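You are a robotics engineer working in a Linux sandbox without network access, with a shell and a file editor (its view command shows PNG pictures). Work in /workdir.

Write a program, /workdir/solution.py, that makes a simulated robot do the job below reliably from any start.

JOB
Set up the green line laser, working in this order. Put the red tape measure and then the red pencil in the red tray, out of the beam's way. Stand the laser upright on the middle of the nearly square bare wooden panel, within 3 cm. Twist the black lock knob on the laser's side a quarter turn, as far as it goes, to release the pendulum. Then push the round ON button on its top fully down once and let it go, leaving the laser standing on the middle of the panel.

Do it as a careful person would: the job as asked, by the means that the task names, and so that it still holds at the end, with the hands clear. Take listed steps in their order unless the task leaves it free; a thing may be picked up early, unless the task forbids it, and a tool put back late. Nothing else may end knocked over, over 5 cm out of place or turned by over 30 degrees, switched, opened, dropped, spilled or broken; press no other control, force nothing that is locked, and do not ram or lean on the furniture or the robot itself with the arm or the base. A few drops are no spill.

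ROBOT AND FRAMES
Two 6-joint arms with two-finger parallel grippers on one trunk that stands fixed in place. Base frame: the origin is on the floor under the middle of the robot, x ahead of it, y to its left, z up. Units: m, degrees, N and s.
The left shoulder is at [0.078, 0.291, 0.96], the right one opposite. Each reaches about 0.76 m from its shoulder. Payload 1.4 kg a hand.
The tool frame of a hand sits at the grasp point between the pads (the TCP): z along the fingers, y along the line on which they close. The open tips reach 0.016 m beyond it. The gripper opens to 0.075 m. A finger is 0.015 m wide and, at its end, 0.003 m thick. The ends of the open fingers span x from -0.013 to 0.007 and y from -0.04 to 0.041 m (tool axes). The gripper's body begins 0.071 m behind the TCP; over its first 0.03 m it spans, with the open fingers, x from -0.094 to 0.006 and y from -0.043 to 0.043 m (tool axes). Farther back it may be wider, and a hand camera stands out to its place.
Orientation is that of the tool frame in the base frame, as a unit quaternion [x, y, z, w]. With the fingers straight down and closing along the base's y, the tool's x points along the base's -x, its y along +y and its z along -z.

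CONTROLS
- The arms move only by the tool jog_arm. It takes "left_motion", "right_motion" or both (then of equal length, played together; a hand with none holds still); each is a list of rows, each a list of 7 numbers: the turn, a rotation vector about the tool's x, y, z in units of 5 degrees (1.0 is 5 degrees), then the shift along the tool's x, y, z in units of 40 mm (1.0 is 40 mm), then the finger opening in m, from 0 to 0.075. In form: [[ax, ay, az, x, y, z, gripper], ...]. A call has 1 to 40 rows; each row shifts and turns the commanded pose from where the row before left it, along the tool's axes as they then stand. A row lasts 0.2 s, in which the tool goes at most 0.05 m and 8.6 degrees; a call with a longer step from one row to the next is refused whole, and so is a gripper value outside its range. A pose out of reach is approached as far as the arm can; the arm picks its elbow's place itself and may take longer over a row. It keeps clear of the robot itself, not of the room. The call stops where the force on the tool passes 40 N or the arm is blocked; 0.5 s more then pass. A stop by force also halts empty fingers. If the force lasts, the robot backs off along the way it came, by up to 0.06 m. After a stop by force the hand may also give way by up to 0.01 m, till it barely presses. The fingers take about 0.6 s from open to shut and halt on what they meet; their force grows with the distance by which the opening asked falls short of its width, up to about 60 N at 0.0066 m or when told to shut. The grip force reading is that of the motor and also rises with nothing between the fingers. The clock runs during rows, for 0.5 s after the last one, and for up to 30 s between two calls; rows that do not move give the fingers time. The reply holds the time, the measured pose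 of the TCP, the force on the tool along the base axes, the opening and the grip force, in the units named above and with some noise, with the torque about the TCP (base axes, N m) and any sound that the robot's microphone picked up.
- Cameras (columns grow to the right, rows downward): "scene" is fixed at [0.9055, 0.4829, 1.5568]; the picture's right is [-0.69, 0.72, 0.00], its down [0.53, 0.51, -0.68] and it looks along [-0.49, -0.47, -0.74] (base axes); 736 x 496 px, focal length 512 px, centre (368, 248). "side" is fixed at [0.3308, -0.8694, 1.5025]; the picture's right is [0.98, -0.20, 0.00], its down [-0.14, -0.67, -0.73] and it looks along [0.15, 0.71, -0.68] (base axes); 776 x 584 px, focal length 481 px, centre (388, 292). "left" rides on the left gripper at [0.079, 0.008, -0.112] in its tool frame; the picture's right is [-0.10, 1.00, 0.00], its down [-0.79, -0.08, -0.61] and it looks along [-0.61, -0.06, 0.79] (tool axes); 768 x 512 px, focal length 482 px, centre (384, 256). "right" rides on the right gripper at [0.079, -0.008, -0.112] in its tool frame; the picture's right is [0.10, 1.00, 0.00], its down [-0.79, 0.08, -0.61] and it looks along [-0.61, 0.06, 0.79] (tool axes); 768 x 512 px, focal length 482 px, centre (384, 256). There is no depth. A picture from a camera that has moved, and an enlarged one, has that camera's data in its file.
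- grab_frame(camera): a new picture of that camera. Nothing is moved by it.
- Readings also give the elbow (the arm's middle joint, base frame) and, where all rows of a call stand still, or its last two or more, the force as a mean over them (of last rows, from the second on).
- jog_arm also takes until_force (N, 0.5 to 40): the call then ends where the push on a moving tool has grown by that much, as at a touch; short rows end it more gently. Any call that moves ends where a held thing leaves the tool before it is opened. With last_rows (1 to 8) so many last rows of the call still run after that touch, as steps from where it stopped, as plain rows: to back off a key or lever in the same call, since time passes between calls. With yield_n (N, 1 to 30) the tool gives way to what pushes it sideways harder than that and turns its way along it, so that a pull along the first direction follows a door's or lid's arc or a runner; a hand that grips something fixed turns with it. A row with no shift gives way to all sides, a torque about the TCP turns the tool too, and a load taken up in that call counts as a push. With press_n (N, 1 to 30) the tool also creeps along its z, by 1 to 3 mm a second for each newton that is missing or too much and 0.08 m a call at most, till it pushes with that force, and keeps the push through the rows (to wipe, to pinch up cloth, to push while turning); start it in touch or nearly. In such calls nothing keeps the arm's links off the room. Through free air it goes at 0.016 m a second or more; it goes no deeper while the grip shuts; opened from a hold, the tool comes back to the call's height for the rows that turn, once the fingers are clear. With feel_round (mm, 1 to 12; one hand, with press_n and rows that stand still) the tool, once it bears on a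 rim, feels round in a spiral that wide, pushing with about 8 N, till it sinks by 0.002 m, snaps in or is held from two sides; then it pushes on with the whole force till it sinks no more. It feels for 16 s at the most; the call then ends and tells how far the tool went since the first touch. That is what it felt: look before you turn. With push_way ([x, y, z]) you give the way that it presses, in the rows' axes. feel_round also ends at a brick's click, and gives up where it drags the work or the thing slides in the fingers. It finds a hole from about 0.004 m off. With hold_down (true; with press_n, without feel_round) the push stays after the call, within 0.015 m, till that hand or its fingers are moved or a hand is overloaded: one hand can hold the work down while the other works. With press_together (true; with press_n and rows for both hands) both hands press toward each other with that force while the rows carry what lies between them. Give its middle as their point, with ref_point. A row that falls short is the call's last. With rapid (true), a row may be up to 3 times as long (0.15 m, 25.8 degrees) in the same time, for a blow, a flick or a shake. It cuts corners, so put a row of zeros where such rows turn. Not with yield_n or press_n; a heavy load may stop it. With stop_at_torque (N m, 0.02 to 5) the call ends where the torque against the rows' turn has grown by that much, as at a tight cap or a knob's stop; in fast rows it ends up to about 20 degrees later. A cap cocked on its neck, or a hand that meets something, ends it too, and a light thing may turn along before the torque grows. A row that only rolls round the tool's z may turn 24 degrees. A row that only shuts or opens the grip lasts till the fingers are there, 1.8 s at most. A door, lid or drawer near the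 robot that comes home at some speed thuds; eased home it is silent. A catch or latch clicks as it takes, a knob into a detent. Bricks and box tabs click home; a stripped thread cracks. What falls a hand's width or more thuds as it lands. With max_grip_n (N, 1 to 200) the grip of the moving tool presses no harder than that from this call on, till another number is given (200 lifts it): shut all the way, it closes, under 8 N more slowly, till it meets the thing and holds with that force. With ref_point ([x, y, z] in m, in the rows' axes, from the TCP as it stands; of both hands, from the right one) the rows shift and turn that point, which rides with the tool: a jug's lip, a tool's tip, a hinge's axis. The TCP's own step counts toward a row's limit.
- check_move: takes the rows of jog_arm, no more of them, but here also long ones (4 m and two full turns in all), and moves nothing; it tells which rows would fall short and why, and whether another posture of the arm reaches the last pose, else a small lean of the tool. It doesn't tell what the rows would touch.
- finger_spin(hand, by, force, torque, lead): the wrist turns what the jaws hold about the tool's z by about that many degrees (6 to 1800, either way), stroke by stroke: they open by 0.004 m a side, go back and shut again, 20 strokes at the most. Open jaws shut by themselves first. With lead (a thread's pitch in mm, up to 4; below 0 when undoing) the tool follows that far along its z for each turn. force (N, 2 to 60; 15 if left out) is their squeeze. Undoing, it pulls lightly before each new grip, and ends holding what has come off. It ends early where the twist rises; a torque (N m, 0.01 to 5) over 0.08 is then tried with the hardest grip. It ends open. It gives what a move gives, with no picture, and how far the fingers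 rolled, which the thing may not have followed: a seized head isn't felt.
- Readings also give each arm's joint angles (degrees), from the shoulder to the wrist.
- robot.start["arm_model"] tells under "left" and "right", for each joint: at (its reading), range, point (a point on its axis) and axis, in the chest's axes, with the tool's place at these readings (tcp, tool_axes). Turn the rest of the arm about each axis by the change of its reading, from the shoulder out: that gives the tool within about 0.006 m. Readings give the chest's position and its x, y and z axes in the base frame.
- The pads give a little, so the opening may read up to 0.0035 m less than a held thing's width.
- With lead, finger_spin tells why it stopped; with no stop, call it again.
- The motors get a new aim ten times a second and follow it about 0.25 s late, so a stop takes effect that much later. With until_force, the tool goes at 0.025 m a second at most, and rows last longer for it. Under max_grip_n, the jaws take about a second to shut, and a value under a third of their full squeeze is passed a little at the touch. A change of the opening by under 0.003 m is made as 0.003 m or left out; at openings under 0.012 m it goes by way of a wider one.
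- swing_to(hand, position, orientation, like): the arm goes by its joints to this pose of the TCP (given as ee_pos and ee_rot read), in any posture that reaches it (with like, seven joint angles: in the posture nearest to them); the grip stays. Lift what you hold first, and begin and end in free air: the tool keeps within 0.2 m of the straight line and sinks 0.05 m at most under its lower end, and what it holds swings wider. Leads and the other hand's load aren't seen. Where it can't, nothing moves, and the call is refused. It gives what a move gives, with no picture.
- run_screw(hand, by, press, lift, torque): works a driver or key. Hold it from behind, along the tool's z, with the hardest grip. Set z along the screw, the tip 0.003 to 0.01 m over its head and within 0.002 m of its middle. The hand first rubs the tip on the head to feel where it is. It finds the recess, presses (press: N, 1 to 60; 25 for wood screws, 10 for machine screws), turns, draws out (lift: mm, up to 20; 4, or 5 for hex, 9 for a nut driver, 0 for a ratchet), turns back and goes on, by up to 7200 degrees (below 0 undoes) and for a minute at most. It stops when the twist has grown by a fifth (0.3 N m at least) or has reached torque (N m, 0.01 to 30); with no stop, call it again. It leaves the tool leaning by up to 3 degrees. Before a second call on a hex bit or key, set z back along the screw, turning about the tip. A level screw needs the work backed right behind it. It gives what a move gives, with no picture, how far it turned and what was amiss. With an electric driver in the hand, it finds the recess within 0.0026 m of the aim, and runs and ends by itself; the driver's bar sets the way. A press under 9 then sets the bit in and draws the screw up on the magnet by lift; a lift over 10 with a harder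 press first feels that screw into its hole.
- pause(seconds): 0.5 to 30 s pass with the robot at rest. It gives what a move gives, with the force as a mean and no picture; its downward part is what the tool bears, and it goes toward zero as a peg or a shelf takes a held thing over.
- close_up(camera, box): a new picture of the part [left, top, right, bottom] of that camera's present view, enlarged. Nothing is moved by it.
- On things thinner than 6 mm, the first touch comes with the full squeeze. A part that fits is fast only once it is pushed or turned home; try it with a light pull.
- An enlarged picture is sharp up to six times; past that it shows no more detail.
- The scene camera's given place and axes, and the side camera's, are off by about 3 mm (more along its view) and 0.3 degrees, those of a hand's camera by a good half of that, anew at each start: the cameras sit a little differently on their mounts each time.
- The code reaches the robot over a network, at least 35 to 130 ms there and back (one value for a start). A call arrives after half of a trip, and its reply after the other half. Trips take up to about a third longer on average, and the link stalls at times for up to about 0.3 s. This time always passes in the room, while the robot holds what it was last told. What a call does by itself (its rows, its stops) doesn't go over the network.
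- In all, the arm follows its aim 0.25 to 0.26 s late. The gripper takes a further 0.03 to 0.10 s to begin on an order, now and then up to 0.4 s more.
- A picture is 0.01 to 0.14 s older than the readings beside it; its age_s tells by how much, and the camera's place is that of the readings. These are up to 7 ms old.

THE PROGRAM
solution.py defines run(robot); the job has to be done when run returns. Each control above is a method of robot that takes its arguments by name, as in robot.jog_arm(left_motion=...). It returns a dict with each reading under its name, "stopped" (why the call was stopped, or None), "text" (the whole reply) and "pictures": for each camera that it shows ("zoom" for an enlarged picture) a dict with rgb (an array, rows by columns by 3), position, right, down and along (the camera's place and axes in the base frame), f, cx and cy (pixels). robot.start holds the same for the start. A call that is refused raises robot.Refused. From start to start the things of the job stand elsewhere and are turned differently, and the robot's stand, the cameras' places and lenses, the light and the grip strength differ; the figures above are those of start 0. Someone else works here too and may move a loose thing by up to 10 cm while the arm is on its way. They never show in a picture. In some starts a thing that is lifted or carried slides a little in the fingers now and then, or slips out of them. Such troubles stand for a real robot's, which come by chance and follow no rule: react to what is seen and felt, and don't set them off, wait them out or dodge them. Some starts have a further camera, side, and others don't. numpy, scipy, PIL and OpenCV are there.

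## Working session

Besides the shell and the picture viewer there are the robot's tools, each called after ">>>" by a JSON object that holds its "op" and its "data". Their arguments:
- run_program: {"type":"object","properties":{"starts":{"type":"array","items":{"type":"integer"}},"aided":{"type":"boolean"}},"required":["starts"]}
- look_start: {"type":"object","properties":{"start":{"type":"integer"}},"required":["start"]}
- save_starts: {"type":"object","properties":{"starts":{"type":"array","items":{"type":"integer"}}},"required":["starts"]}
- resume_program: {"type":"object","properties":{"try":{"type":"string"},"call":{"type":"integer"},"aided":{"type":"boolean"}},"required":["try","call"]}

Start 0 reads:
time_s: 0.0
left_ee_pos: [0.2853, 0.1727, 1.0087]
left_ee_rot: [0.0, 1.0, -0.002, -0.002]
left_wrist_force: [-0.4, 0.5, 0.1]
left_moment: [-0.01, 0.01, 0.03]
left_grip_width: 0.075
left_gripper_force: 0.0
left_joint angles: [25.1, 5.9, 0.0, 91.9, 82.3, 89.7, 25.1]
left_elbow: [0.1029, 0.2801, 1.2232]
right_ee_pos: [0.2753, -0.4492, 0.9858]
right_ee_rot: [0.0, 1.0, -0.004, -0.002]
right_wrist_force: [-0.3, 0.1, 0.1]
right_moment: [0.01, 0.03, 0.03]
right_grip_width: 0.075
right_gripper_force: 0.1
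right_joint angles: [-29.6, 5.8, 0.0, 97.3, 76.9, 90.5, -29.6]
right_elbow: [0.1, -0.3229, 1.2231]
chest position: [0.0001, 0.0001, 0.9599]
chest axes: [[1.0, -0.0004, 0.0], [0.0004, 1.0, 0.0], [0.0, 0.0, 1.0]]
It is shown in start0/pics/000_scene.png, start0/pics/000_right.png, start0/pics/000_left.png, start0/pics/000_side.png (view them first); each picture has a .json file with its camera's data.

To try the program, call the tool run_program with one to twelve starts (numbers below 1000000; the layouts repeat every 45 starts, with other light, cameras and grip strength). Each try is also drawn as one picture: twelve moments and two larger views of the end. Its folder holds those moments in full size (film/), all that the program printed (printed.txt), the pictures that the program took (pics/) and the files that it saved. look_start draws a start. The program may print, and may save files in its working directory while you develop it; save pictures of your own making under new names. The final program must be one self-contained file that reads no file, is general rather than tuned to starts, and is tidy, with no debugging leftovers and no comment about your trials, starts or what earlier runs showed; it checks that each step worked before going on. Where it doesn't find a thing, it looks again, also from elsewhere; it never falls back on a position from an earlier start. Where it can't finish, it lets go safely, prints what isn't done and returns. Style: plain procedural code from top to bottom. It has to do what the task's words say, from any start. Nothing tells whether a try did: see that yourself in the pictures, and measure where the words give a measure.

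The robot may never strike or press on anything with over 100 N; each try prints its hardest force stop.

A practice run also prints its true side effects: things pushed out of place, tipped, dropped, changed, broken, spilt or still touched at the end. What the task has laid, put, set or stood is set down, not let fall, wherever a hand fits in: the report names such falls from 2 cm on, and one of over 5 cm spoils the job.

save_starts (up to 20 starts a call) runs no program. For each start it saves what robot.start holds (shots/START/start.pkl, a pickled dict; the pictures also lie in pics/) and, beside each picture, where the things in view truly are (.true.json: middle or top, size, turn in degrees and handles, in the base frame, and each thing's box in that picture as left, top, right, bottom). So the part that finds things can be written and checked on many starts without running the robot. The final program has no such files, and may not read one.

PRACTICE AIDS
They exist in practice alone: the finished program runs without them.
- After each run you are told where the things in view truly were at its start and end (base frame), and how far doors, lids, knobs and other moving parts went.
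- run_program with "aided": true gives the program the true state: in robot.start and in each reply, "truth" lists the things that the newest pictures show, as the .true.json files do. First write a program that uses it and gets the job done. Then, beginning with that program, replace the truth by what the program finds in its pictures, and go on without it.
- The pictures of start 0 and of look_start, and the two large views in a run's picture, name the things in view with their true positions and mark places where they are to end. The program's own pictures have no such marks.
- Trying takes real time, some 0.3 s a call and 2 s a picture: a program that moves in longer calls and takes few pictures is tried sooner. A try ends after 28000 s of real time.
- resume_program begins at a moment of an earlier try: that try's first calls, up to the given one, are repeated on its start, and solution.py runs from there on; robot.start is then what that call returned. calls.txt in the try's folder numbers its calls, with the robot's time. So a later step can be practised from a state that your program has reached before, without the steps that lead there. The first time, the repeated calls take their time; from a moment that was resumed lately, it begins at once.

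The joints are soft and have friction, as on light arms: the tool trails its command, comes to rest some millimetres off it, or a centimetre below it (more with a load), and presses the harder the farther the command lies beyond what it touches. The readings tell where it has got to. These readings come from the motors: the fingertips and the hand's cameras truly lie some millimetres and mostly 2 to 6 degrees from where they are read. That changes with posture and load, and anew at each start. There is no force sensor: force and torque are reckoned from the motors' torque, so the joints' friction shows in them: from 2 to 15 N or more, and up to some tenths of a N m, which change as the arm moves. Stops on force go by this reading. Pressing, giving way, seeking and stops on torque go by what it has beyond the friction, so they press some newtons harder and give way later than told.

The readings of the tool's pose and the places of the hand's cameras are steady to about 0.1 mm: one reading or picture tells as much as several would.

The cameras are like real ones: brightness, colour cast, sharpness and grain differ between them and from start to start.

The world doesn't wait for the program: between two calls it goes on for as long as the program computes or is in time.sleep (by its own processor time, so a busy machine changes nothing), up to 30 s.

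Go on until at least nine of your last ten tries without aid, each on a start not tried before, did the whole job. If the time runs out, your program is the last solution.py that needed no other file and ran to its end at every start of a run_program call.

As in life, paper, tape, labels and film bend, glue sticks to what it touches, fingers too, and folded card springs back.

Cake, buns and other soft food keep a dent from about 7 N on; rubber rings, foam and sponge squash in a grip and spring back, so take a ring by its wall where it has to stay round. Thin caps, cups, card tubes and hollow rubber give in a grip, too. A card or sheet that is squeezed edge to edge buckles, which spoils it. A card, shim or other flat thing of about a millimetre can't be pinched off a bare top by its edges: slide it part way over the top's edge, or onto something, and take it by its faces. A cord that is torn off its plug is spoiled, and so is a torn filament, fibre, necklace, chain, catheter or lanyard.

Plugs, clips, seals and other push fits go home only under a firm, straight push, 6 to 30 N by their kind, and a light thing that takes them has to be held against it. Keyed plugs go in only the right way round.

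```bash
cd /workdir; ls -laR . | head -50; cat start0/pics/*.json; nproc; free -g; python3 -c "import cv2, numpy, scipy; print(cv2.__version__, numpy.__version__, scipy.__version__)"; pip list 2>/dev/null
```

```text
.:
total 16
drwxr-xr-x  4 agent agent 4096 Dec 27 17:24 .
drwxr-xr-x 22 root  root  4096 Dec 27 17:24 ..
drwxr-xr-x  2 agent agent 4096 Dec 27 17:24 pics
drwxr-xr-x  3 agent agent 4096 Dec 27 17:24 start0

./pics:
total 8
drwxr-xr-x 2 agent agent 4096 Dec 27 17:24 .
drwxr-xr-x 4 agent agent 4096 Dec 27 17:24 ..

./start0:
total 12
drwxr-xr-x 3 agent agent 4096 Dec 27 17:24 .
drwxr-xr-x 4 agent agent 4096 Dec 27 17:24 ..
drwxr-xr-x 2 agent agent 4096 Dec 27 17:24 pics

./start0/pics:
total 2328
drwxr-xr-x 2 agent agent   4096 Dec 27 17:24 .
drwxr-xr-x 3 agent agent   4096 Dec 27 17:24 ..
-rw-r--r-- 1 agent agent    198 Jan  1  1970 000_left.json
-rw-r--r-- 1 agent agent 483695 Jan  1  1970 000_left.png
-rw-r--r-- 1 agent agent    199 Jan  1  1970 000_right.json
-rw-r--r-- 1 agent agent 618784 Jan  1  1970 000_right.png
-rw-r--r-- 1 agent agent    196 Jan  1  1970 000_scene.json
-rw-r--r-- 1 agent agent 573085 Jan  1  1970 000_scene.png
-rw-r--r-- 1 agent agent    196 Jan  1  1970 000_side.json
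-rw-r--r-- 1 agent agent 674977 Jan  1  1970 000_side.png
{"position": [0.2067, 0.1808, 1.122], "right": [0.0987, 0.9951, -0.0055], "down": [0.7893, -0.0748, 0.6094], "along": [0.606, -0.0646, -0.7929], "f": 481.6, "cx": 384.0, "cy": 256.0, "age_s": 0.036}{"position": [0.1959, -0.4557, 1.0982], "right": [-0.0962, 0.9954, -0.0082], "down": [0.7893, 0.0814, 0.6085], "along": [0.6064, 0.0521, -0.7935], "f": 481.6, "cx": 384.0, "cy": 256.0, "age_s": 0.04}{"position": [0.9055, 0.4829, 1.5568], "right": [-0.6942, 0.7198, 0.0], "down": [0.5304, 0.5116, -0.676], "along": [-0.4866, -0.4693, -0.7369], "f": 512.3, "cx": 368.0, "cy": 248.0, "age_s": 0.03}{"position": [0.3308, -0.8694, 1.5025], "right": [0.9798, -0.2, 0.0], "down": [-0.1369, -0.6708, -0.7289], "along": [0.1457, 0.7142, -0.6846], "f": 481.1, "cx": 388.0, "cy": 292.0, "age_s": 0.033}2
               total        used        free      shared  buff/cache   available
Mem:               3           0           3           0           0           3
Swap:              0           0           0
4.12.0 2.3.5 1.16.1
```

View /workdir/start0/pics/000_scene.png

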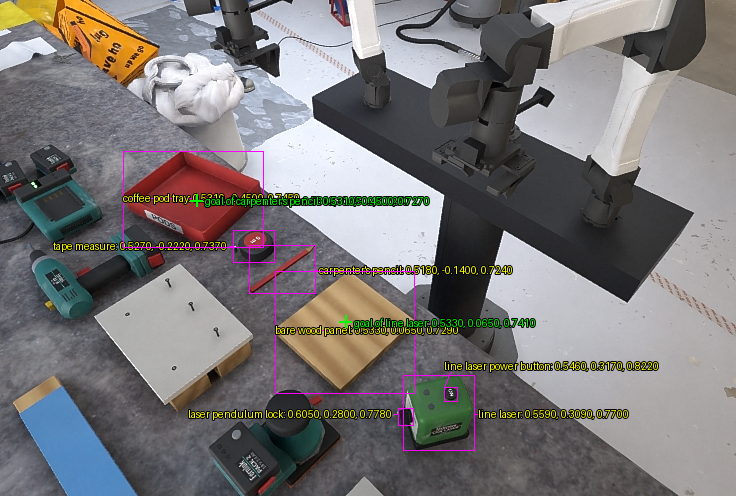

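View /workdir/start0/pics/000_side.png

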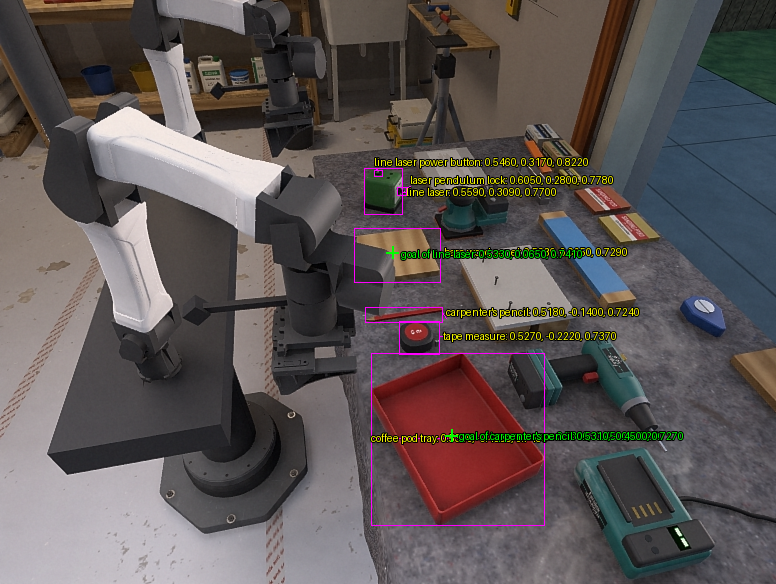

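View /workdir/start0/pics/000_left.png

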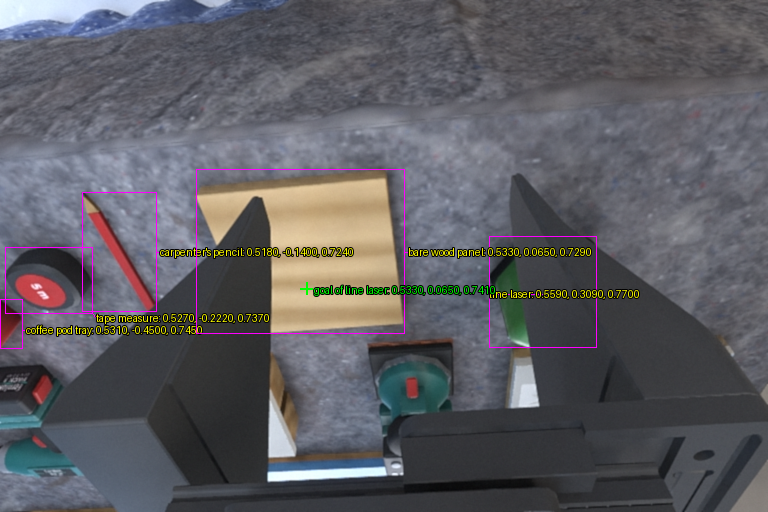

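View /workdir/start0/pics/000_right.png

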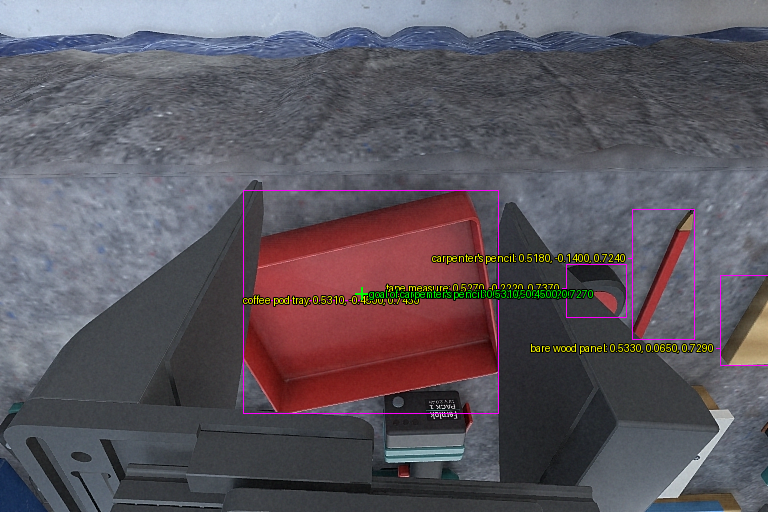

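>>> {"op": "save_starts", "data": {"starts": [0,1,2,3,4,5,6,7,8,9,10,11,12,13,14,15,16,17,18,19]}}

```text
shots/0: start.pkl, pics/000_scene.true.json, pics/000_right.true.json, pics/000_left.true.json, pics/000_side.true.json
shots/1: start.pkl, pics/000_scene.true.json, pics/000_right.true.json, pics/000_left.true.json, pics/000_side.true.json
shots/2: start.pkl, pics/000_scene.true.json, pics/000_right.true.json, pics/000_left.true.json, pics/000_side.true.json
shots/3: start.pkl, pics/000_scene.true.json, pics/000_right.true.json, pics/000_left.true.json, pics/000_side.true.json
shots/4: start.pkl, pics/000_scene.true.json, pics/000_right.true.json, pics/000_left.true.json, pics/000_side.true.json
shots/5: start.pkl, pics/000_scene.true.json, pics/000_right.true.json, pics/000_left.true.json, pics/000_side.true.json
shots/6: start.pkl, pics/000_scene.true.json, pics/000_right.true.json, pics/000_left.true.json, pics/000_side.true.json
shots/7: start.pkl, pics/000_scene.true.json, pics/000_right.true.json, pics/000_left.true.json, pics/000_side.true.json
shots/8: start.pkl, pics/000_scene.true.json, pics/000_right.true.json, pics/000_left.true.json, pics/000_side.true.json
shots/9: start.pkl, pics/000_scene.true.json, pics/000_right.true.json, pics/000_left.true.json, pics/000_side.true.json
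shots/10: start.pkl, pics/000_scene.true.json, pics/000_right.true.json, pics/000_left.true.json, pics/000_side.true.json
shots/11: start.pkl, pics/000_scene.true.json, pics/000_right.true.json, pics/000_left.true.json, pics/000_side.true.json
shots/12: start.pkl, pics/000_scene.true.json, pics/000_right.true.json, pics/000_left.true.json, pics/000_side.true.json
shots/13: start.pkl, pics/000_scene.true.json, pics/000_right.true.json, pics/000_left.true.json, pics/000_side.true.json
shots/14: start.pkl, pics/000_scene.true.json, pics/000_right.true.json, pics/000_left.true.json, pics/000_side.true.json
shots/15: start.pkl, pics/000_scene.true.json, pics/000_right.true.json, pics/000_left.true.json, pics/000_side.true.json
shots/16: start.pkl, pics/000_scene.true.json, pics/000_right.true.json, pics/000_left.true.json, pics/000_side.true.json
shots/17: start.pkl, pics/000_scene.true.json, pics/000_right.true.json, pics/000_left.true.json, pics/000_side.true.json
shots/18: start.pkl, pics/000_scene.true.json, pics/000_right.true.json, pics/000_left.true.json, pics/000_side.true.json
shots/19: start.pkl, pics/000_scene.true.json, pics/000_right.true.json, pics/000_left.true.json, pics/000_side.true.json
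```

```bash
cd /workdir; ls shots/0 shots/0/pics; cat shots/0/pics/000_scene.true.json; echo; python3 -c "
import pickle
d=pickle.load(open('shots/0/start.pkl','rb'))
for k,v in d.items():
    if k=='pictures':
        for c,p in v.items(): print(c,{a:(b.shape if hasattr(b,'shape') and b.ndim>1 else b) for a,b in p.items()})
    else: print(k,repr(v))
"
```

```text
shots/0:
pics
start.pkl

shots/0/pics:
000_left.json
000_left.png
000_left.true.json
000_right.json
000_right.png
000_right.true.json
000_scene.json
000_scene.png
000_scene.true.json
000_side.json
000_side.png
000_side.true.json
{"time_s": 0.0, "things": [{"name": "tape measure", "centre": [0.527, -0.222, 0.737], "size": [0.074, 0.068, 0.035], "yaw": 4.0, "tilt": 0, "foot_top_z": [0.72, 0.755], "box": [233, 230, 274, 262]}, {"name": "coffee pod tray", "centre": [0.531, -0.45, 0.745], "size": [0.25, 0.2, 0.05], "yaw": 104.0, "tilt": 0, "foot_top_z": [0.72, 0.77], "box": [123, 151, 263, 247]}, {"name": "carpenter's pencil", "centre": [0.518, -0.14, 0.724], "size": [0.173, 0.012, 0.008], "yaw": 180.0, "tilt": 0, "foot_top_z": [0.72, 0.727], "box": [249, 245, 315, 293]}, {"name": "line laser", "centre": [0.559, 0.309, 0.77], "size": [0.074, 0.094, 0.1], "yaw": 58.0, "tilt": 0, "foot_top_z": [0.72, 0.82], "box": [403, 375, 474, 450]}, {"name": "bare wood panel", "centre": [0.533, 0.065, 0.729], "size": [0.18, 0.2, 0.018], "yaw": -90.0, "tilt": 0, "foot_top_z": [0.72, 0.738], "box": [275, 271, 414, 393]}, {"name": "laser pendulum lock", "centre": [0.605, 0.28, 0.778], "handles": [[0.609, 0.277, 0.778]], "moves": "turns", "axis": [-0.85, 0.53, 0.0], "pivot": [0.597, 0.285, 0.778], "now": 0.0, "shut_open": [0.0, 90.0], "box": [398, 408, 413, 425]}, {"name": "line laser power button", "centre": [0.546, 0.317, 0.822],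 "handles": [[0.546, 0.317, 0.826]], "moves": "slides", "axis": [0.0, 0.0, -1.0], "now": -0.0, "shut_open": [0.0, 0.004], "box": [444, 387, 457, 401]}]}
stopped None
text 'time_s: 0.0\nleft_ee_pos: [0.2853, 0.1727, 1.0087]\nleft_ee_rot: [0.0, 1.0, -0.002, -0.002]\nleft_wrist_force: [-0.4, 0.5, 0.1]\nleft_moment: [-0.01, 0.01, 0.03]\nleft_grip_width: 0.075\nleft_gripper_force: 0.0\nleft_joint angles: [25.1, 5.9, 0.0, 91.9, 82.3, 89.7, 25.1]\nleft_elbow: [0.1029, 0.2801, 1.2232]\nright_ee_pos: [0.2753, -0.4492, 0.9858]\nright_ee_rot: [0.0, 1.0, -0.004, -0.002]\nright_wrist_force: [-0.3, 0.1, 0.1]\nright_moment: [0.01, 0.03, 0.03]\nright_grip_width: 0.075\nright_gripper_force: 0.1\nright_joint angles: [-29.6, 5.8, 0.0, 97.3, 76.9, 90.5, -29.6]\nright_elbow: [0.1, -0.3229, 1.2231]\nchest position: [0.0001, 0.0001, 0.9599]\nchest axes: [[1.0, -0.0004, 0.0], [0.0004, 1.0, 0.0], [0.0, 0.0, 1.0]]'
time_s 0.0
left_ee_pos [0.2853, 0.1727, 1.0087]
left_ee_rot [0.0, 1.0, -0.002, -0.002]
left_wrist_force [-0.4, 0.5, 0.1]
left_moment [-0.01, 0.01, 0.03]
left_grip_width 0.075
left_gripper_force 0.0
left_joint angles [25.1, 5.9, 0.0, 91.9, 82.3, 89.7, 25.1]
left_elbow [0.1029, 0.2801, 1.2232]
right_ee_pos [0.2753, -0.4492, 0.9858]
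right_ee_rot [0.0, 1.0, -0.004, -0.002]
right_wrist_force [-0.3, 0.1, 0.1]
right_moment [0.01, 0.03, 0.03]
right_grip_width 0.075
right_gripper_force 0.1
right_joint angles [-29.6, 5.8, 0.0, 97.3, 76.9, 90.5, -29.6]
right_elbow [0.1, -0.3229, 1.2231]
chest position [0.0001, 0.0001, 0.9599]
chest axes [[1.0, -0.0004, 0.0], [0.0004, 1.0, 0.0], [0.0, 0.0, 1.0]]
scene {'position': array([0.9055, 0.4829, 1.5568]), 'right': array([-0.6942,  0.7198,  0.    ]), 'down': array([ 0.5304,  0.5116, -0.676 ]), 'along': array([-0.4866, -0.4693, -0.7369]), 'f': 512.3, 'cx': 368.0, 'cy': 248.0, 'age_s': 0.03, 'rgb': (496, 736, 3)}
right {'position': array([ 0.1959, -0.4557,  1.0982]), 'right': array([-0.0962,  0.9954, -0.0082]), 'down': array([0.7893, 0.0814, 0.6085]), 'along': array([ 0.6064,  0.0521, -0.7935]), 'f': 481.6, 'cx': 384.0, 'cy': 256.0, 'age_s': 0.04, 'rgb': (512, 768, 3)}
left {'position': array([0.2067, 0.1808, 1.122 ]), 'right': array([ 0.0987,  0.9951, -0.0055]), 'down': array([ 0.7893, -0.0748,  0.6094]), 'along': array([ 0.606 , -0.0646, -0.7929]), 'f': 481.6, 'cx': 384.0, 'cy': 256.0, 'age_s': 0.036, 'rgb': (512, 768, 3)}
side {'position': array([ 0.3308, -0.8694,  1.5025]), 'right': array([ 0.9798, -0.2   ,  0.    ]), 'down': array([-0.1369, -0.6708, -0.7289]), 'along': array([ 0.1457,  0.7142, -0.6846]), 'f': 481.1, 'cx': 388.0, 'cy': 292.0, 'age_s': 0.033, 'rgb': (584, 776, 3)}
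arm_model {'left': {'at': [25.13, 5.92, 0.0, 91.85, 82.3, 89.72, 25.12], 'range': [[-148.0, 173.0], [-88.0, 118.0], [0.0, 0.0], [2.0, 175.0], [-88.0, 88.0], [2.0, 178.0], [-118.0, 118.0]], 'point': [[0.06, 0.3, -0.0409], [0.0781, 0.2915, 0.0], [0.0781, 0.2915, 0.0], [0.1028, 0.2799, 0.2626], [0.3299, 0.1734, 0.2889], [0.3656, 0.1567, 0.2148], [0.3297, 0.1733, 0.1796]], 'axis': [[0.0, 0.0, -1.0], [0.4246, 0.9054, 0.0], [0.0, 0.0, 0.0], [0.4246, 0.9054, 0.0], [0.4246, 0.9054, 0.0], [0.9054, -0.4246, -0.0014], [0.0034, 0.0038, 1.0]], 'slides': [False, False, False, False, False, False, False], 'tcp': [0.2852, 0.1728, 0.0487], 'tool_axes': [[-1.0, 0.0001, 0.0034], [0.0001, 1.0, -0.0038], [-0.0034, -0.0038, -1.0]]}, 'right': {'at': [-29.6, 5.78, 0.0, 97.26, 76.9, 90.49, -29.6], 'range': [[-148.0, 173.0], [-88.0, 118.0], [0.0, 0.0], [2.0, 175.0], [-88.0, 88.0], [2.0, 178.0], [-118.0, 118.0]], 'point': [[0.06, -0.3, -0.0409], [0.0774, -0.3099, 0.0], [0.0774, -0.3099, 0.0], [0.1005, -0.323, 0.2627], [0.3198, -0.4476, 0.2658], [0.3542, -0.4672, 0.1919], [0.3197, -0.4479, 0.1565]], 'axis': [[0.0, 0.0, 1.0], [0.494, 0.8695, 0.0], [0.0, 0.0, 0.0], [0.494, 0.8695, 0.0], [0.494, 0.8695, 0.0], [-0.8695, 0.494, -0.0011], [-0.0032, -0.008, -1.0]], 'slides': [False, False, False, False, False, False, False], 'tcp': [0.2753, -0.449, 0.0257], 'tool_axes': [[-1.0, 0.0002, 0.0032], [0.0001, 1.0, -0.008], [-0.0032, -0.008, -1.0]]}}
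```

>>> {"op": "save_starts", "data": {"starts": [20,21,22,23,24,25,26,27,28,29,30,31,32,33,34,35,36,37,38,39]}}

```text
shots/20: start.pkl, pics/000_scene.true.json, pics/000_right.true.json, pics/000_left.true.json, pics/000_side.true.json
shots/21: start.pkl, pics/000_scene.true.json, pics/000_right.true.json, pics/000_left.true.json, pics/000_side.true.json
shots/22: start.pkl, pics/000_scene.true.json, pics/000_right.true.json, pics/000_left.true.json, pics/000_side.true.json
shots/23: start.pkl, pics/000_scene.true.json, pics/000_right.true.json, pics/000_left.true.json, pics/000_side.true.json
shots/24: start.pkl, pics/000_scene.true.json, pics/000_right.true.json, pics/000_left.true.json, pics/000_side.true.json
shots/25: start.pkl, pics/000_scene.true.json, pics/000_right.true.json, pics/000_left.true.json, pics/000_side.true.json
shots/26: start.pkl, pics/000_scene.true.json, pics/000_right.true.json, pics/000_left.true.json, pics/000_side.true.json
shots/27: start.pkl, pics/000_scene.true.json, pics/000_right.true.json, pics/000_left.true.json, pics/000_side.true.json
shots/28: start.pkl, pics/000_scene.true.json, pics/000_right.true.json, pics/000_left.true.json, pics/000_side.true.json
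shots/29: start.pkl, pics/000_scene.true.json, pics/000_right.true.json, pics/000_left.true.json, pics/000_side.true.json
shots/30: start.pkl, pics/000_scene.true.json, pics/000_right.true.json, pics/000_left.true.json, pics/000_side.true.json
shots/31: start.pkl, pics/000_scene.true.json, pics/000_right.true.json, pics/000_left.true.json, pics/000_side.true.json
shots/32: start.pkl, pics/000_scene.true.json, pics/000_right.true.json, pics/000_left.true.json, pics/000_side.true.json
shots/33: start.pkl, pics/000_scene.true.json, pics/000_right.true.json, pics/000_left.true.json, pics/000_side.true.json
shots/34: start.pkl, pics/000_scene.true.json, pics/000_right.true.json, pics/000_left.true.json, pics/000_side.true.json
shots/35: start.pkl, pics/000_scene.true.json, pics/000_right.true.json, pics/000_left.true.json, pics/000_side.true.json
shots/36: start.pkl, pics/000_scene.true.json, pics/000_right.true.json, pics/000_left.true.json, pics/000_side.true.json
shots/37: start.pkl, pics/000_scene.true.json, pics/000_right.true.json, pics/000_left.true.json, pics/000_side.true.json
shots/38: start.pkl, pics/000_scene.true.json, pics/000_right.true.json, pics/000_left.true.json, pics/000_side.true.json
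shots/39: start.pkl, pics/000_scene.true.json, pics/000_right.true.json, pics/000_left.true.json, pics/000_side.true.json
```

>>> {"op": "save_starts", "data": {"starts": [40,41,42,43,44,45,46,47,48,49,50,51,52,53,54,55,56,57,58,59]}}

```text
shots/40: start.pkl, pics/000_scene.true.json, pics/000_right.true.json, pics/000_left.true.json, pics/000_side.true.json
shots/41: start.pkl, pics/000_scene.true.json, pics/000_right.true.json, pics/000_left.true.json, pics/000_side.true.json
shots/42: start.pkl, pics/000_scene.true.json, pics/000_right.true.json, pics/000_left.true.json, pics/000_side.true.json
shots/43: start.pkl, pics/000_scene.true.json, pics/000_right.true.json, pics/000_left.true.json, pics/000_side.true.json
shots/44: start.pkl, pics/000_scene.true.json, pics/000_right.true.json, pics/000_left.true.json, pics/000_side.true.json
shots/45: start.pkl, pics/000_scene.true.json, pics/000_right.true.json, pics/000_left.true.json, pics/000_side.true.json
shots/46: start.pkl, pics/000_scene.true.json, pics/000_right.true.json, pics/000_left.true.json, pics/000_side.true.json
shots/47: start.pkl, pics/000_scene.true.json, pics/000_right.true.json, pics/000_left.true.json, pics/000_side.true.json
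shots/48: start.pkl, pics/000_scene.true.json, pics/000_right.true.json, pics/000_left.true.json, pics/000_side.true.json
shots/49: start.pkl, pics/000_scene.true.json, pics/000_right.true.json, pics/000_left.true.json, pics/000_side.true.json
shots/50: start.pkl, pics/000_scene.true.json, pics/000_right.true.json, pics/000_left.true.json, pics/000_side.true.json
shots/51: start.pkl, pics/000_scene.true.json, pics/000_right.true.json, pics/000_left.true.json, pics/000_side.true.json
shots/52: start.pkl, pics/000_scene.true.json, pics/000_right.true.json, pics/000_left.true.json, pics/000_side.true.json
shots/53: start.pkl, pics/000_scene.true.json, pics/000_right.true.json, pics/000_left.true.json, pics/000_side.true.json
shots/54: start.pkl, pics/000_scene.true.json, pics/000_right.true.json, pics/000_left.true.json, pics/000_side.true.json
shots/55: start.pkl, pics/000_scene.true.json, pics/000_right.true.json, pics/000_left.true.json, pics/000_side.true.json
shots/56: start.pkl, pics/000_scene.true.json, pics/000_right.true.json, pics/000_left.true.json, pics/000_side.true.json
shots/57: start.pkl, pics/000_scene.true.json, pics/000_right.true.json, pics/000_left.true.json, pics/000_side.true.json
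shots/58: start.pkl, pics/000_scene.true.json, pics/000_right.true.json, pics/000_left.true.json, pics/000_side.true.json
shots/59: start.pkl, pics/000_scene.true.json, pics/000_right.true.json, pics/000_left.true.json, pics/000_side.true.json
```

```bash
cd /workdir; mkdir -p dev; cat > dev/tab.py <<'E'
import pickle, json, glob, os
import numpy as np
for s in range(60):
    d=pickle.load(open(f'shots/{s}/start.pkl','rb'))
    th={}
    for f in glob.glob(f'shots/{s}/pics/*.true.json'):
        for t in json.load(open(f))['things']: th[t['name']]=t
    sc={t['name'] for t in json.load(open(f'shots/{s}/pics/000_scene.true.json'))['things']}
    print(s, list(d['pictures']), 'scene',d['pictures']['scene']['position'], 'chest',d['chest position'], 'L',d['left_ee_pos'],'R',d['right_ee_pos'])
    for n,t in sorted(th.items()):
        print('    ',n,t['centre'],t.get('size'),t.get('yaw'),t.get('axis',''),'' if n in sc else 'NOT IN SCENE')
E
python3 dev/tab.py | head -200
```

```text
0 ['scene', 'right', 'left', 'side'] scene [0.9055 0.4829 1.5568] chest [0.0001, 0.0001, 0.9599] L [0.2853, 0.1727, 1.0087] R [0.2753, -0.4492, 0.9858]
     bare wood panel [0.533, 0.065, 0.729] [0.18, 0.2, 0.018] -90.0  
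     carpenter's pencil [0.518, -0.14, 0.724] [0.173, 0.012, 0.008] 180.0  
     coffee pod tray [0.531, -0.45, 0.745] [0.25, 0.2, 0.05] 104.0  
     laser pendulum lock [0.605, 0.28, 0.778] None None [-0.85, 0.53, 0.0] 
     line laser [0.559, 0.309, 0.77] [0.074, 0.094, 0.1] 58.0  
     line laser power button [0.546, 0.317, 0.822] None None [0.0, 0.0, -1.0] 
     tape measure [0.527, -0.222, 0.737] [0.074, 0.068, 0.035] 4.0  
1 ['scene', 'right', 'left', 'side'] scene [ 1.2505 -0.4674  1.4066] chest [0.0002, 0.0002, 0.96] L [0.2453, 0.1168, 1.0337] R [0.2802, -0.4373, 0.9862]
     bare wood panel [0.49, 0.06, 0.729] [0.18, 0.2, 0.018] -180.0  
     battery pack test button [0.634, -0.36, 0.738] None None [1.0, 0.0, 0.0] 
     carpenter's pencil [0.436, -0.076, 0.724] [0.173, 0.012, 0.008] -169.0  
     coffee pod tray [0.459, -0.46, 0.745] [0.25, 0.2, 0.05] -88.0  
     laser pendulum lock [0.58, 0.31, 0.778] None None [-0.97, -0.25, 0.0] 
     line laser [0.527, 0.297, 0.77] [0.074, 0.094, 0.1] 104.0  
     line laser power button [0.512, 0.293, 0.822] None None [0.0, 0.0, -1.0] 
     tape measure [0.543, -0.268, 0.737] [0.074, 0.068, 0.035] 102.0  
2 ['scene', 'right', 'left', 'side'] scene [0.9893 0.0492 1.6804] chest [0.0, -0.0001, 0.9601] L [0.3027, 0.137, 0.987] R [0.3065, -0.1386, 0.9905]
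     bare wood panel [0.503, 0.056, 0.729] [0.18, 0.2, 0.018] 164.0  
     carpenter's pencil [0.528, -0.108, 0.724] [0.173, 0.012, 0.008] -166.0  
     coffee pod tray [0.538, -0.427, 0.745] [0.25, 0.2, 0.05] 180.0  
     cordless orbital sander switch [0.69, 0.21, 0.786] None None [0.0, 1.0, 0.0] 
     laser pendulum lock [0.574, 0.246, 0.778] None None [0.33, 0.94, 0.0] 
     line laser [0.592, 0.297, 0.77] [0.074, 0.094, 0.1] -20.0  
     line laser power button [0.597, 0.311, 0.822] None None [0.0, 0.0, -1.0] 
     tape measure [0.432, -0.211, 0.737] [0.074, 0.068, 0.035] 146.0  
3 ['scene', 'right', 'left', 'side'] scene [0.5234 0.5485 1.6817] chest [-0.0, -0.0002, 0.96] L [0.2844, 0.1742, 0.9873] R [0.2841, -0.4319, 0.9855]
     bare wood panel [0.533, 0.075, 0.729] [0.18, 0.2, 0.018] -10.0  
     carpenter's pencil [0.579, -0.18, 0.724] [0.173, 0.012, 0.008] -90.0  
     coffee pod tray [0.524, -0.485, 0.745] [0.25, 0.2, 0.05] -106.0  
     laser pendulum lock [0.504, 0.346, 0.778] None None [-0.88, 0.47, 0.0] 
     line laser [0.456, 0.372, 0.77] [0.074, 0.094, 0.1] 62.0  
     line laser power button [0.443, 0.379, 0.822] None None [0.0, 0.0, -1.0] 
     tape measure [0.444, -0.167, 0.737] [0.074, 0.068, 0.035] 66.0  
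4 ['scene', 'right', 'left', 'side'] scene [0.6321 0.6095 1.4368] chest [-0.0, -0.0001, 0.9598] L [0.3047, 0.1332, 0.988] R [0.2605, -0.466, 0.9859]
     bare wood panel [0.467, 0.009, 0.729] [0.18, 0.2, 0.018] 7.0  
     carpenter's pencil [0.608, -0.237, 0.724] [0.173, 0.012, 0.008] -114.0  
     coffee pod tray [0.494, -0.504, 0.745] [0.25, 0.2, 0.05] 125.0  
     cordless orbital sander switch [0.69, 0.11, 0.786] None None [0.0, 1.0, 0.0] 
     laser pendulum lock [0.569, 0.221, 0.778] None None [0.81, -0.58, 0.0] 
     line laser [0.613, 0.19, 0.77] [0.074, 0.094, 0.1] -125.0  
     line laser power button [0.625, 0.181, 0.822] None None [0.0, 0.0, -1.0] 
     tape measure [0.463, -0.24, 0.737] [0.074, 0.068, 0.035] 118.0  
5 ['scene', 'right', 'left', 'side'] scene [ 0.8686 -0.7567  1.5998] chest [0.0, 0.0001, 0.9599] L [0.3101, 0.1205, 0.9883] R [0.2561, -0.4718, 0.9854]
     bare wood panel [0.485, -0.05, 0.729] [0.18, 0.2, 0.018] 81.0  
     carpenter's pencil [0.49, -0.186, 0.724] [0.173, 0.012, 0.008] 174.0  
     coffee pod tray [0.48, -0.59, 0.745] [0.25, 0.2, 0.05] 1.0  
     cordless orbital sander switch [0.64, 0.11, 0.786] None None [0.0, 1.0, 0.0] 
     laser pendulum lock [0.476, 0.239, 0.778] None None [-0.94, -0.35, 0.0] 
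     line laser [0.425, 0.22, 0.77] [0.074, 0.094, 0.1] 110.0  
     line laser power button [0.411, 0.215, 0.822] None None [0.0, 0.0, -1.0] 
     tape measure [0.546, -0.31, 0.737] [0.074, 0.068, 0.035] -3.0  
6 ['scene', 'right', 'left', 'side'] scene [1.1204 0.3398 1.57  ] chest [-0.0001, 0.0001, 0.9601] L [0.2384, 0.1312, 1.034] R [0.2813, -0.4413, 0.9868]
     bare wood panel [0.578, -0.01, 0.729] [0.18, 0.2, 0.018] -1.0  
     carpenter's pencil [0.45, -0.133, 0.724] [0.173, 0.012, 0.008] 100.0  
     coffee pod tray [0.535, -0.474, 0.745] [0.25, 0.2, 0.05] -85.0  
     laser pendulum lock [0.545, 0.332, 0.778] None None [0.08, -1.0, 0.0] 
     line laser [0.549, 0.278, 0.77] [0.074, 0.094, 0.1] -176.0  
     line laser power button [0.55, 0.263, 0.822] None None [0.0, 0.0, -1.0] 
     tape measure [0.658, -0.255, 0.737] [0.074, 0.068, 0.035] 8.0  
7 ['scene', 'right', 'left', 'side'] scene [0.8805 0.6408 1.4312] chest [-0.0002, -0.0001, 0.96] L [0.2947, 0.1574, 0.9873] R [0.2793, -0.4378, 1.0071]
     bare wood panel [0.478, 0.005, 0.729] [0.18, 0.2, 0.018] -117.0  
     battery pack test button [0.634, -0.41, 0.738] None None [1.0, 0.0, 0.0] 
     carpenter's pencil [0.468, -0.14, 0.724] [0.173, 0.012, 0.008] -180.0  
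     coffee pod tray [0.483, -0.445, 0.745] [0.25, 0.2, 0.05] 100.0  
     cordless orbital sander switch [0.64, 0.16, 0.786] None None [0.0, 1.0, 0.0] 
     laser pendulum lock [0.541, 0.303, 0.778] None None [-0.41, -0.91, 0.0] 
     line laser [0.519, 0.253, 0.77] [0.074, 0.094, 0.1] 156.0  
     line laser power button [0.513, 0.239, 0.822] None None [0.0, 0.0, -1.0] 
     tape measure [0.518, -0.212, 0.737] [0.074, 0.068, 0.035] -96.0  
8 ['scene', 'right', 'left', 'side'] scene [ 0.8404 -0.8117  1.979 ] chest [-0.0, -0.0, 0.96] L [0.265, 0.0696, 1.0134] R [0.2411, -0.4865, 0.9854]
     bare wood panel [0.477, -0.049, 0.729] [0.18, 0.2, 0.018] -78.0  
     carpenter's pencil [0.441, -0.306, 0.724] [0.173, 0.012, 0.008] 20.0  
     coffee pod tray [0.542, -0.496, 0.745] [0.25, 0.2, 0.05] -92.0  
     laser pendulum lock [0.547, 0.163, 0.778] None None [-0.2, 0.98, 0.0] 
     line laser [0.536, 0.216, 0.77] [0.074, 0.094, 0.1] 12.0  
     line laser power button [0.533, 0.23, 0.822] None None [0.0, 0.0, -1.0] 
     tape measure [0.593, -0.262, 0.737] [0.074, 0.068, 0.035] -44.0  
9 ['scene', 'right', 'left', 'side'] scene [1.0215 0.4568 1.5464] chest [-0.0001, 0.0001, 0.9601] L [0.3051, 0.1342, 0.9878] R [0.2617, -0.0794, 0.9873]
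     bare wood panel [0.538, -0.054, 0.729] [0.18, 0.2, 0.018] -6.0  
     carpenter's pencil [0.535, -0.265, 0.724] [0.173, 0.012, 0.008] 54.0  
     coffee pod tray [0.468, -0.53, 0.745] [0.25, 0.2, 0.05] -82.0  
     cordless orbital sander switch [0.69, 0.11, 0.786] None None [0.0, 1.0, 0.0] 
     laser pendulum lock [0.57, 0.311, 0.778] None None [-0.74, -0.67, 0.0] 
     line laser [0.53, 0.275, 0.77] [0.074, 0.094, 0.1] 132.0  
     line laser power button [0.519, 0.265, 0.822] None None [0.0, 0.0, -1.0] 
     tape measure [0.414, -0.284, 0.737] [0.074, 0.068, 0.035] 72.0  
10 ['scene', 'right', 'left', 'side'] scene [0.3922 0.4841 1.6039] chest [0.0, 0.0, 0.96] L [0.2592, 0.0828, 0.9873] R [0.2575, -0.4686, 0.985]
     bare wood panel [0.537, 0.012, 0.729] [0.18, 0.2, 0.018] 5.0  
     carpenter's pencil [0.529, -0.196, 0.724] [0.173, 0.012, 0.008] 3.0  
     coffee pod tray [0.555, -0.568, 0.745] [0.25, 0.2, 0.05] -33.0  
     laser pendulum lock [0.561, 0.224, 0.778] None None [0.99, -0.16, 0.0] 
     line laser [0.614, 0.215, 0.77] [0.074, 0.094, 0.1] -99.0  
     line laser power button [0.629, 0.212, 0.822] None None [0.0, 0.0, -1.0] 
     tape measure [0.474, -0.269, 0.737] [0.074, 0.068, 0.035] 41.0  
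11 ['scene', 'right', 'left', 'side'] scene [1.2342 0.7584 1.7505] chest [0.0003, 0.0002, 0.9598] L [0.2889, 0.2669, 0.9866] R [0.3034, -0.394, 0.9847]
     bare wood panel [0.499, 0.078, 0.729] [0.18, 0.2, 0.018] 81.0  
     carpenter's pencil [0.507, -0.085, 0.724] [0.173, 0.012, 0.008] 175.0  
     coffee pod tray [0.498, -0.41, 0.745] [0.25, 0.2, 0.05] -27.0  
     laser pendulum lock [0.47, 0.442, 0.778] None None [-0.07, -1.0, 0.0] 
     line laser [0.466, 0.388, 0.77] [0.074, 0.094, 0.1] 176.0  
     line laser power button [0.465, 0.373, 0.822] None None [0.0, 0.0, -1.0] 
     tape measure [0.412, -0.172, 0.737] [0.074, 0.068, 0.035] 80.0  
12 ['scene', 'right', 'left', 'side'] scene [1.1873 0.2804 1.8251] chest [-0.0001, -0.0, 0.96] L [0.2623, 0.0798, 1.0275] R [0.3066, -0.1285, 0.9876]
     bare wood panel [0.48, -0.006, 0.729] [0.18, 0.2, 0.018] 79.0  
     carpenter's pencil [0.416, -0.147, 0.724] [0.173, 0.012, 0.008] 178.0  
     coffee pod tray [0.438, -0.451, 0.745] [0.25, 0.2, 0.05] 67.0  
     drywall screw [0.675, -0.22, 0.78] None None [0.0, 0.0, -1.0] 
     laser pendulum lock [0.527, 0.176, 0.778] None None [-0.99, -0.16, 0.0] 
     line laser [0.473, 0.167, 0.77] [0.074, 0.094, 0.1] 99.0  
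     line laser power button [0.458, 0.164, 0.822] None None [0.0, 0.0, -1.0] 
     tape measure [0.438, -0.213, 0.737] [0.074, 0.068, 0.035] 97.0  
13 ['scene', 'right', 'left', 'side'] scene [0.7436 0.815  1.7516] chest [0.0, -0.0001, 0.9599] L [0.2929, 0.1605, 0.9871] R [0.2715, -0.4494, 0.985]
     bare wood panel [0.486, -0.009, 0.729] [0.18, 0.2, 0.018] -6.0  
     carpenter's pencil [0.55, -0.15, 0.724] [0.173, 0.012, 0.008] -7.0  
     coffee pod tray [0.458, -0.43, 0.745] [0.25, 0.2, 0.05] -86.0  
     cordless orbital sander switch [0.69, 0.16, 0.786] None None [0.0, 1.0, 0.0] 
     laser pendulum lock [0.496, 0.252, 0.778] None None [0.67, -0.74, 0.0] 
     line laser [0.532, 0.212, 0.77] [0.074, 0.094, 0.1] -138.0  
     line laser power button [0.542, 0.201, 0.822] None None [0.0, 0.0, -1.0] 
     tape measure [0.437, -0.231, 0.737] [0.074, 0.068, 0.035] -60.0  
14 ['scene', 'right', 'left', 'side'] scene [ 0.9728 -0.6349  1.5687] chest [0.0001, -0.0001, 0.96] L [0.3041, 0.1347, 0.9877] R [0.2608, -0.4686, 0.9856]
     bare wood panel [0.531, 0.019, 0.729] [0.18, 0.2, 0.018] -173.0  
     carpenter's pencil [0.687, -0.142, 0.724] [0.173, 0.012, 0.008] 81.0  
     coffee pod tray [0.569, -0.5, 0.745] [0.25, 0.2, 0.05] 171.0  
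     laser pendulum lock [0.523, 0.219, 0.778] None None [0.93, 0.36, 0.0] 
     line laser [0.574, 0.239, 0.77] [0.074, 0.094, 0.1] -69.0  
     line laser power button [0.588, 0.244, 0.822] None None [0.0, 0.0, -1.0] 
     tape measure [0.557, -0.311, 0.737] [0.074, 0.068, 0.035] -150.0  
15 ['scene', 'right', 'left', 'side'] scene [0.6783 0.9315 1.5514] chest [0.0001, -0.0, 0.96] L [0.2901, 0.1649, 0.988] R [0.2693, -0.4477, 1.031]
     bare wood panel [0.472, 0.012, 0.729] [0.18, 0.2, 0.018] 66.0  
     carpenter's pencil [0.475, -0.167, 0.724] [0.173, 0.012, 0.008] 180.0  
     coffee pod tray [0.457, -0.42, 0.745] [0.25, 0.2, 0.05] 15.0  
     cordless orbital sander switch [0.64, 0.16, 0.786] None None [0.0, 1.0, 0.0] 
     laser pendulum lock [0.359, 0.246, 0.778] None None [0.94, -0.35, 0.0] 
     line laser [0.41, 0.227, 0.77] [0.074, 0.094, 0.1] -111.0  
     line laser power button [0.424, 0.222, 0.822] None None [0.0, 0.0, -1.0] 
     tape measure [0.475, -0.231, 0.737] [0.074, 0.068, 0.035] 81.0  
16 ['scene', 'right', 'left', 'side'] scene [0.7444 0.6684 1.4626] chest [0.0001, -0.0001, 0.9601] L [0.2988, 0.1494, 0.9874] R [0.2795, -0.4377, 0.9855]
     bare wood panel [0.558, 0.0, 0.729] [0.18, 0.2, 0.018] -179.0  
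     carpenter's pencil [0.518, -0.14, 0.724] [0.173, 0.012, 0.008] 180.0  
     coffee pod tray [0.519, -0.49, 0.745] [0.25, 0.2, 0.05] -65.0  
     cordless orbital sander switch [0.69, 0.16, 0.786] None None [0.0, 1.0, 0.0] 
     laser pendulum lock [0.462, 0.325, 0.778] None None [0.69, -0.72, 0.0] 
     line laser [0.499, 0.286, 0.77] [0.074, 0.094, 0.1] -136.0  
     line laser power button [0.509, 0.275, 0.822] None None [0.0, 0.0, -1.0] 
     tape measure [0.499, -0.254, 0.737] [0.074, 0.068, 0.035] 80.0  
17 ['scene', 'right', 'left', 'side'] scene [ 0.6495 -0.6071  1.5864] chest [0.0, 0.0002, 0.9601] L [0.3309, 0.2168, 0.9874] R [0.2825, -0.4334, 0.9821]
     bare wood panel [0.477, 0.07, 0.729] [0.18, 0.2, 0.018] -53.0  
     battery pack test button [0.634, -0.36, 0.738] None None [1.0, 0.0, 0.0] 
     carpenter's pencil [0.468, -0.09, 0.724] [0.173, 0.012, 0.008] 180.0  
     coffee pod tray [0.498, -0.356, 0.745] [0.25, 0.2, 0.05] 86.0  
     cordless orbital sander [0.721, 0.21, 0.779] [0.11, 0.172, 0.118] -90.0  
     cordless orbital sander dust fan [0.69, 0.21, 0.742] None None [0.0, 0.0, 1.0] 
     cordless orbital sander switch [0.64, 0.21, 0.786] None None [0.0, 1.0, 0.0] 
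     laser pendulum lock [0.354, 0.252, 0.778] None None [0.99, 0.16, 0.0] 
     line laser [0.407, 0.261, 0.77] [0.074, 0.094, 0.1] -81.0  
     line laser power button [0.422, 0.263, 0.822] None None [0.0, 0.0, -1.0] 
     tape measure [0.497, -0.16, 0.737] [0.074, 0.068, 0.035] -166.0  
18 ['scene', 'right', 'left', 'side'] scene [0.8239 0.9247 1.7917] chest [0.0001, 0.0, 0.9602] L [0.3233, 0.2254, 1.0122] R [0.2998, -0.4054, 0.9844]
     bare wood panel [0.441, 0.047, 0.729] [0.18, 0.2, 0.018] 102.0  
     battery pack [0.657, -0.33, 0.75] [0.095, 0.06, 0.046] -90.0  
     battery pack release latch [0.652, -0.278, 0.75] None None [0.0, 0.0, 1.0] 
     battery pack test button [0.634, -0.36, 0.738] None None [1.0, 0.0, 0.0] 
     carpenter's pencil [0.405, -0.149, 0.724] [0.173, 0.012, 0.008] 34.0  
     coffee pod tray [0.459, -0.399, 0.745] [0.25, 0.2, 0.05] 14.0  
     cordless orbital sander switch [0.64, 0.21, 0.786] None None [0.0, 1.0, 0.0] 
     laser pendulum lock [0.405, 0.395, 0.778] None None [-0.22, -0.98, 0.0] 
     line laser [0.393, 0.342, 0.77] [0.074, 0.094, 0.1] 167.0  
     line laser power button [0.39, 0.327, 0.822] None None [0.0, 0.0, -1.0] 
     tape measure [0.534, -0.189, 0.737] [0.074, 0.068, 0.035] -3.0  
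19 ['scene', 'right', 'left', 'side'] scene [0.3919 0.608  1.4   ] chest [-0.0, -0.0002, 0.9601] L [0.299, 0.1423, 1.0207] R [0.2641, -0.4642, 1.0244]
     bare wood panel [0.599, -0.017, 0.729] [0.18, 0.2, 0.018] 94.0  
     carpenter's pencil [0.467, -0.123, 0.724] [0.173, 0.012, 0.008] 88.0  
     coffee pod tray [0.523, -0.383, 0.745] [0.25, 0.2, 0.05] 177.0  
     laser pendulum lock [0.545, 0.187, 0.778] None None [0.97, 0.26, 0.0] 
     line laser [0.597, 0.201, 0.77] [0.074, 0.094, 0.1] -75.0  
     line laser power button [0.612, 0.205, 0.822] None None [0.0, 0.0, -1.0] 
     tape measure [0.596, -0.206, 0.737] [0.074, 0.068, 0.035] 39.0  
20 ['scene', 'right', 'left', 'side'] scene [ 0.8783 -0.8084  1.5315] chest [-0.0, -0.0002, 0.96] L [0.2647, 0.0626, 0.9881] R [0.2395, -0.4873, 0.9848]
     bare wood panel [0.59, -0.04, 0.729] [0.18, 0.2, 0.018] 180.0  
     carpenter's pencil [0.467, -0.226, 0.724] [0.173, 0.012, 0.008] -81.0  
     coffee pod tray [0.551, -0.485, 0.745] [0.25, 0.2, 0.05] 101.0  
     laser pendulum lock [0.616, 0.101, 0.778] None None [0.79, 0.62, 0.0] 
     line laser [0.659, 0.135, 0.77] [0.074, 0.094, 0.1] -52.0  
     line laser power button [0.671, 0.144, 0.822] None None [0.0, 0.0, -1.0] 
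     tape measure [0.562, -0.219, 0.737] [0.074, 0.068, 0.035] 82.0  
21 ['scene', 'right', 'left', 'side'] scene [1.0865 0.328  1.4645] chest [-0.0001, -0.0001, 0.9599] L [0.3286, 0.2165, 0.987] R [0.2648, -0.0626, 1.0149]
     bare wood panel [0.476, 0.035, 0.729] [0.18, 0.2, 0.018] -96.0  
     carpenter's pencil [0.508, -0.126, 0.724] [0.173, 0.012, 0.008] 11.0  
     coffee pod tray [0.465, -0.446, 0.745] [0.25, 0.2, 0.05] -164.0  
     cordless orbital sander [0.721, 0.16, 0.779] [0.11, 0.172, 0.118] -90.0  
     cordless orbital sander dust fan [0.69, 0.16, 0.742] None None [0.0, 0.0, 1.0] 
     cordless orbital sander switch [0.64, 0.16, 0.786] None None [0.0, 1.0, 0.0] 
     laser pendulum lock [0.41, 0.3, 0.778] None None [-0.2, -0.98, 0.0] 
     line laser [0.399, 0.247, 0.77] [0.074, 0.094, 0.1] 169.0  
     line laser power button [0.396, 0.232, 0.822] None None [0.0, 0.0, -1.0] 
     tape measure [0.394, -0.222, 0.737] [0.074, 0.068, 0.035] 101.0  
22 ['scene', 'right', 'left', 'side'] scene [ 0.978  -0.6775  1.3977] chest [-0.0, 0.0002, 0.9601] L [0.2398, 0.1277, 1.0341] R [0.2695, -0.4512, 0.9834]
     bare wood panel [0.54, 0.04, 0.729] [0.18, 0.2, 0.018] 78.0  Traceback (most recent call last):
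  File "/workdir/dev/tab.py", line 11, in <module>
    print('    ',n,t['centre'],t.get('size'),t.get('yaw'),t.get('axis',''),'' if n in sc else 'NOT IN SCENE')
    ~~~~~^^^^^^^^^^^^^^^^^^^^^^^^^^^^^^^^^^^^^^^^^^^^^^^^^^^^^^^^^^^^^^^^^^^^^^^^^^^^^^^^^^^^^^^^^^^^^^^^^^^^
BrokenPipeError: [Errno 32] Broken pipe
```

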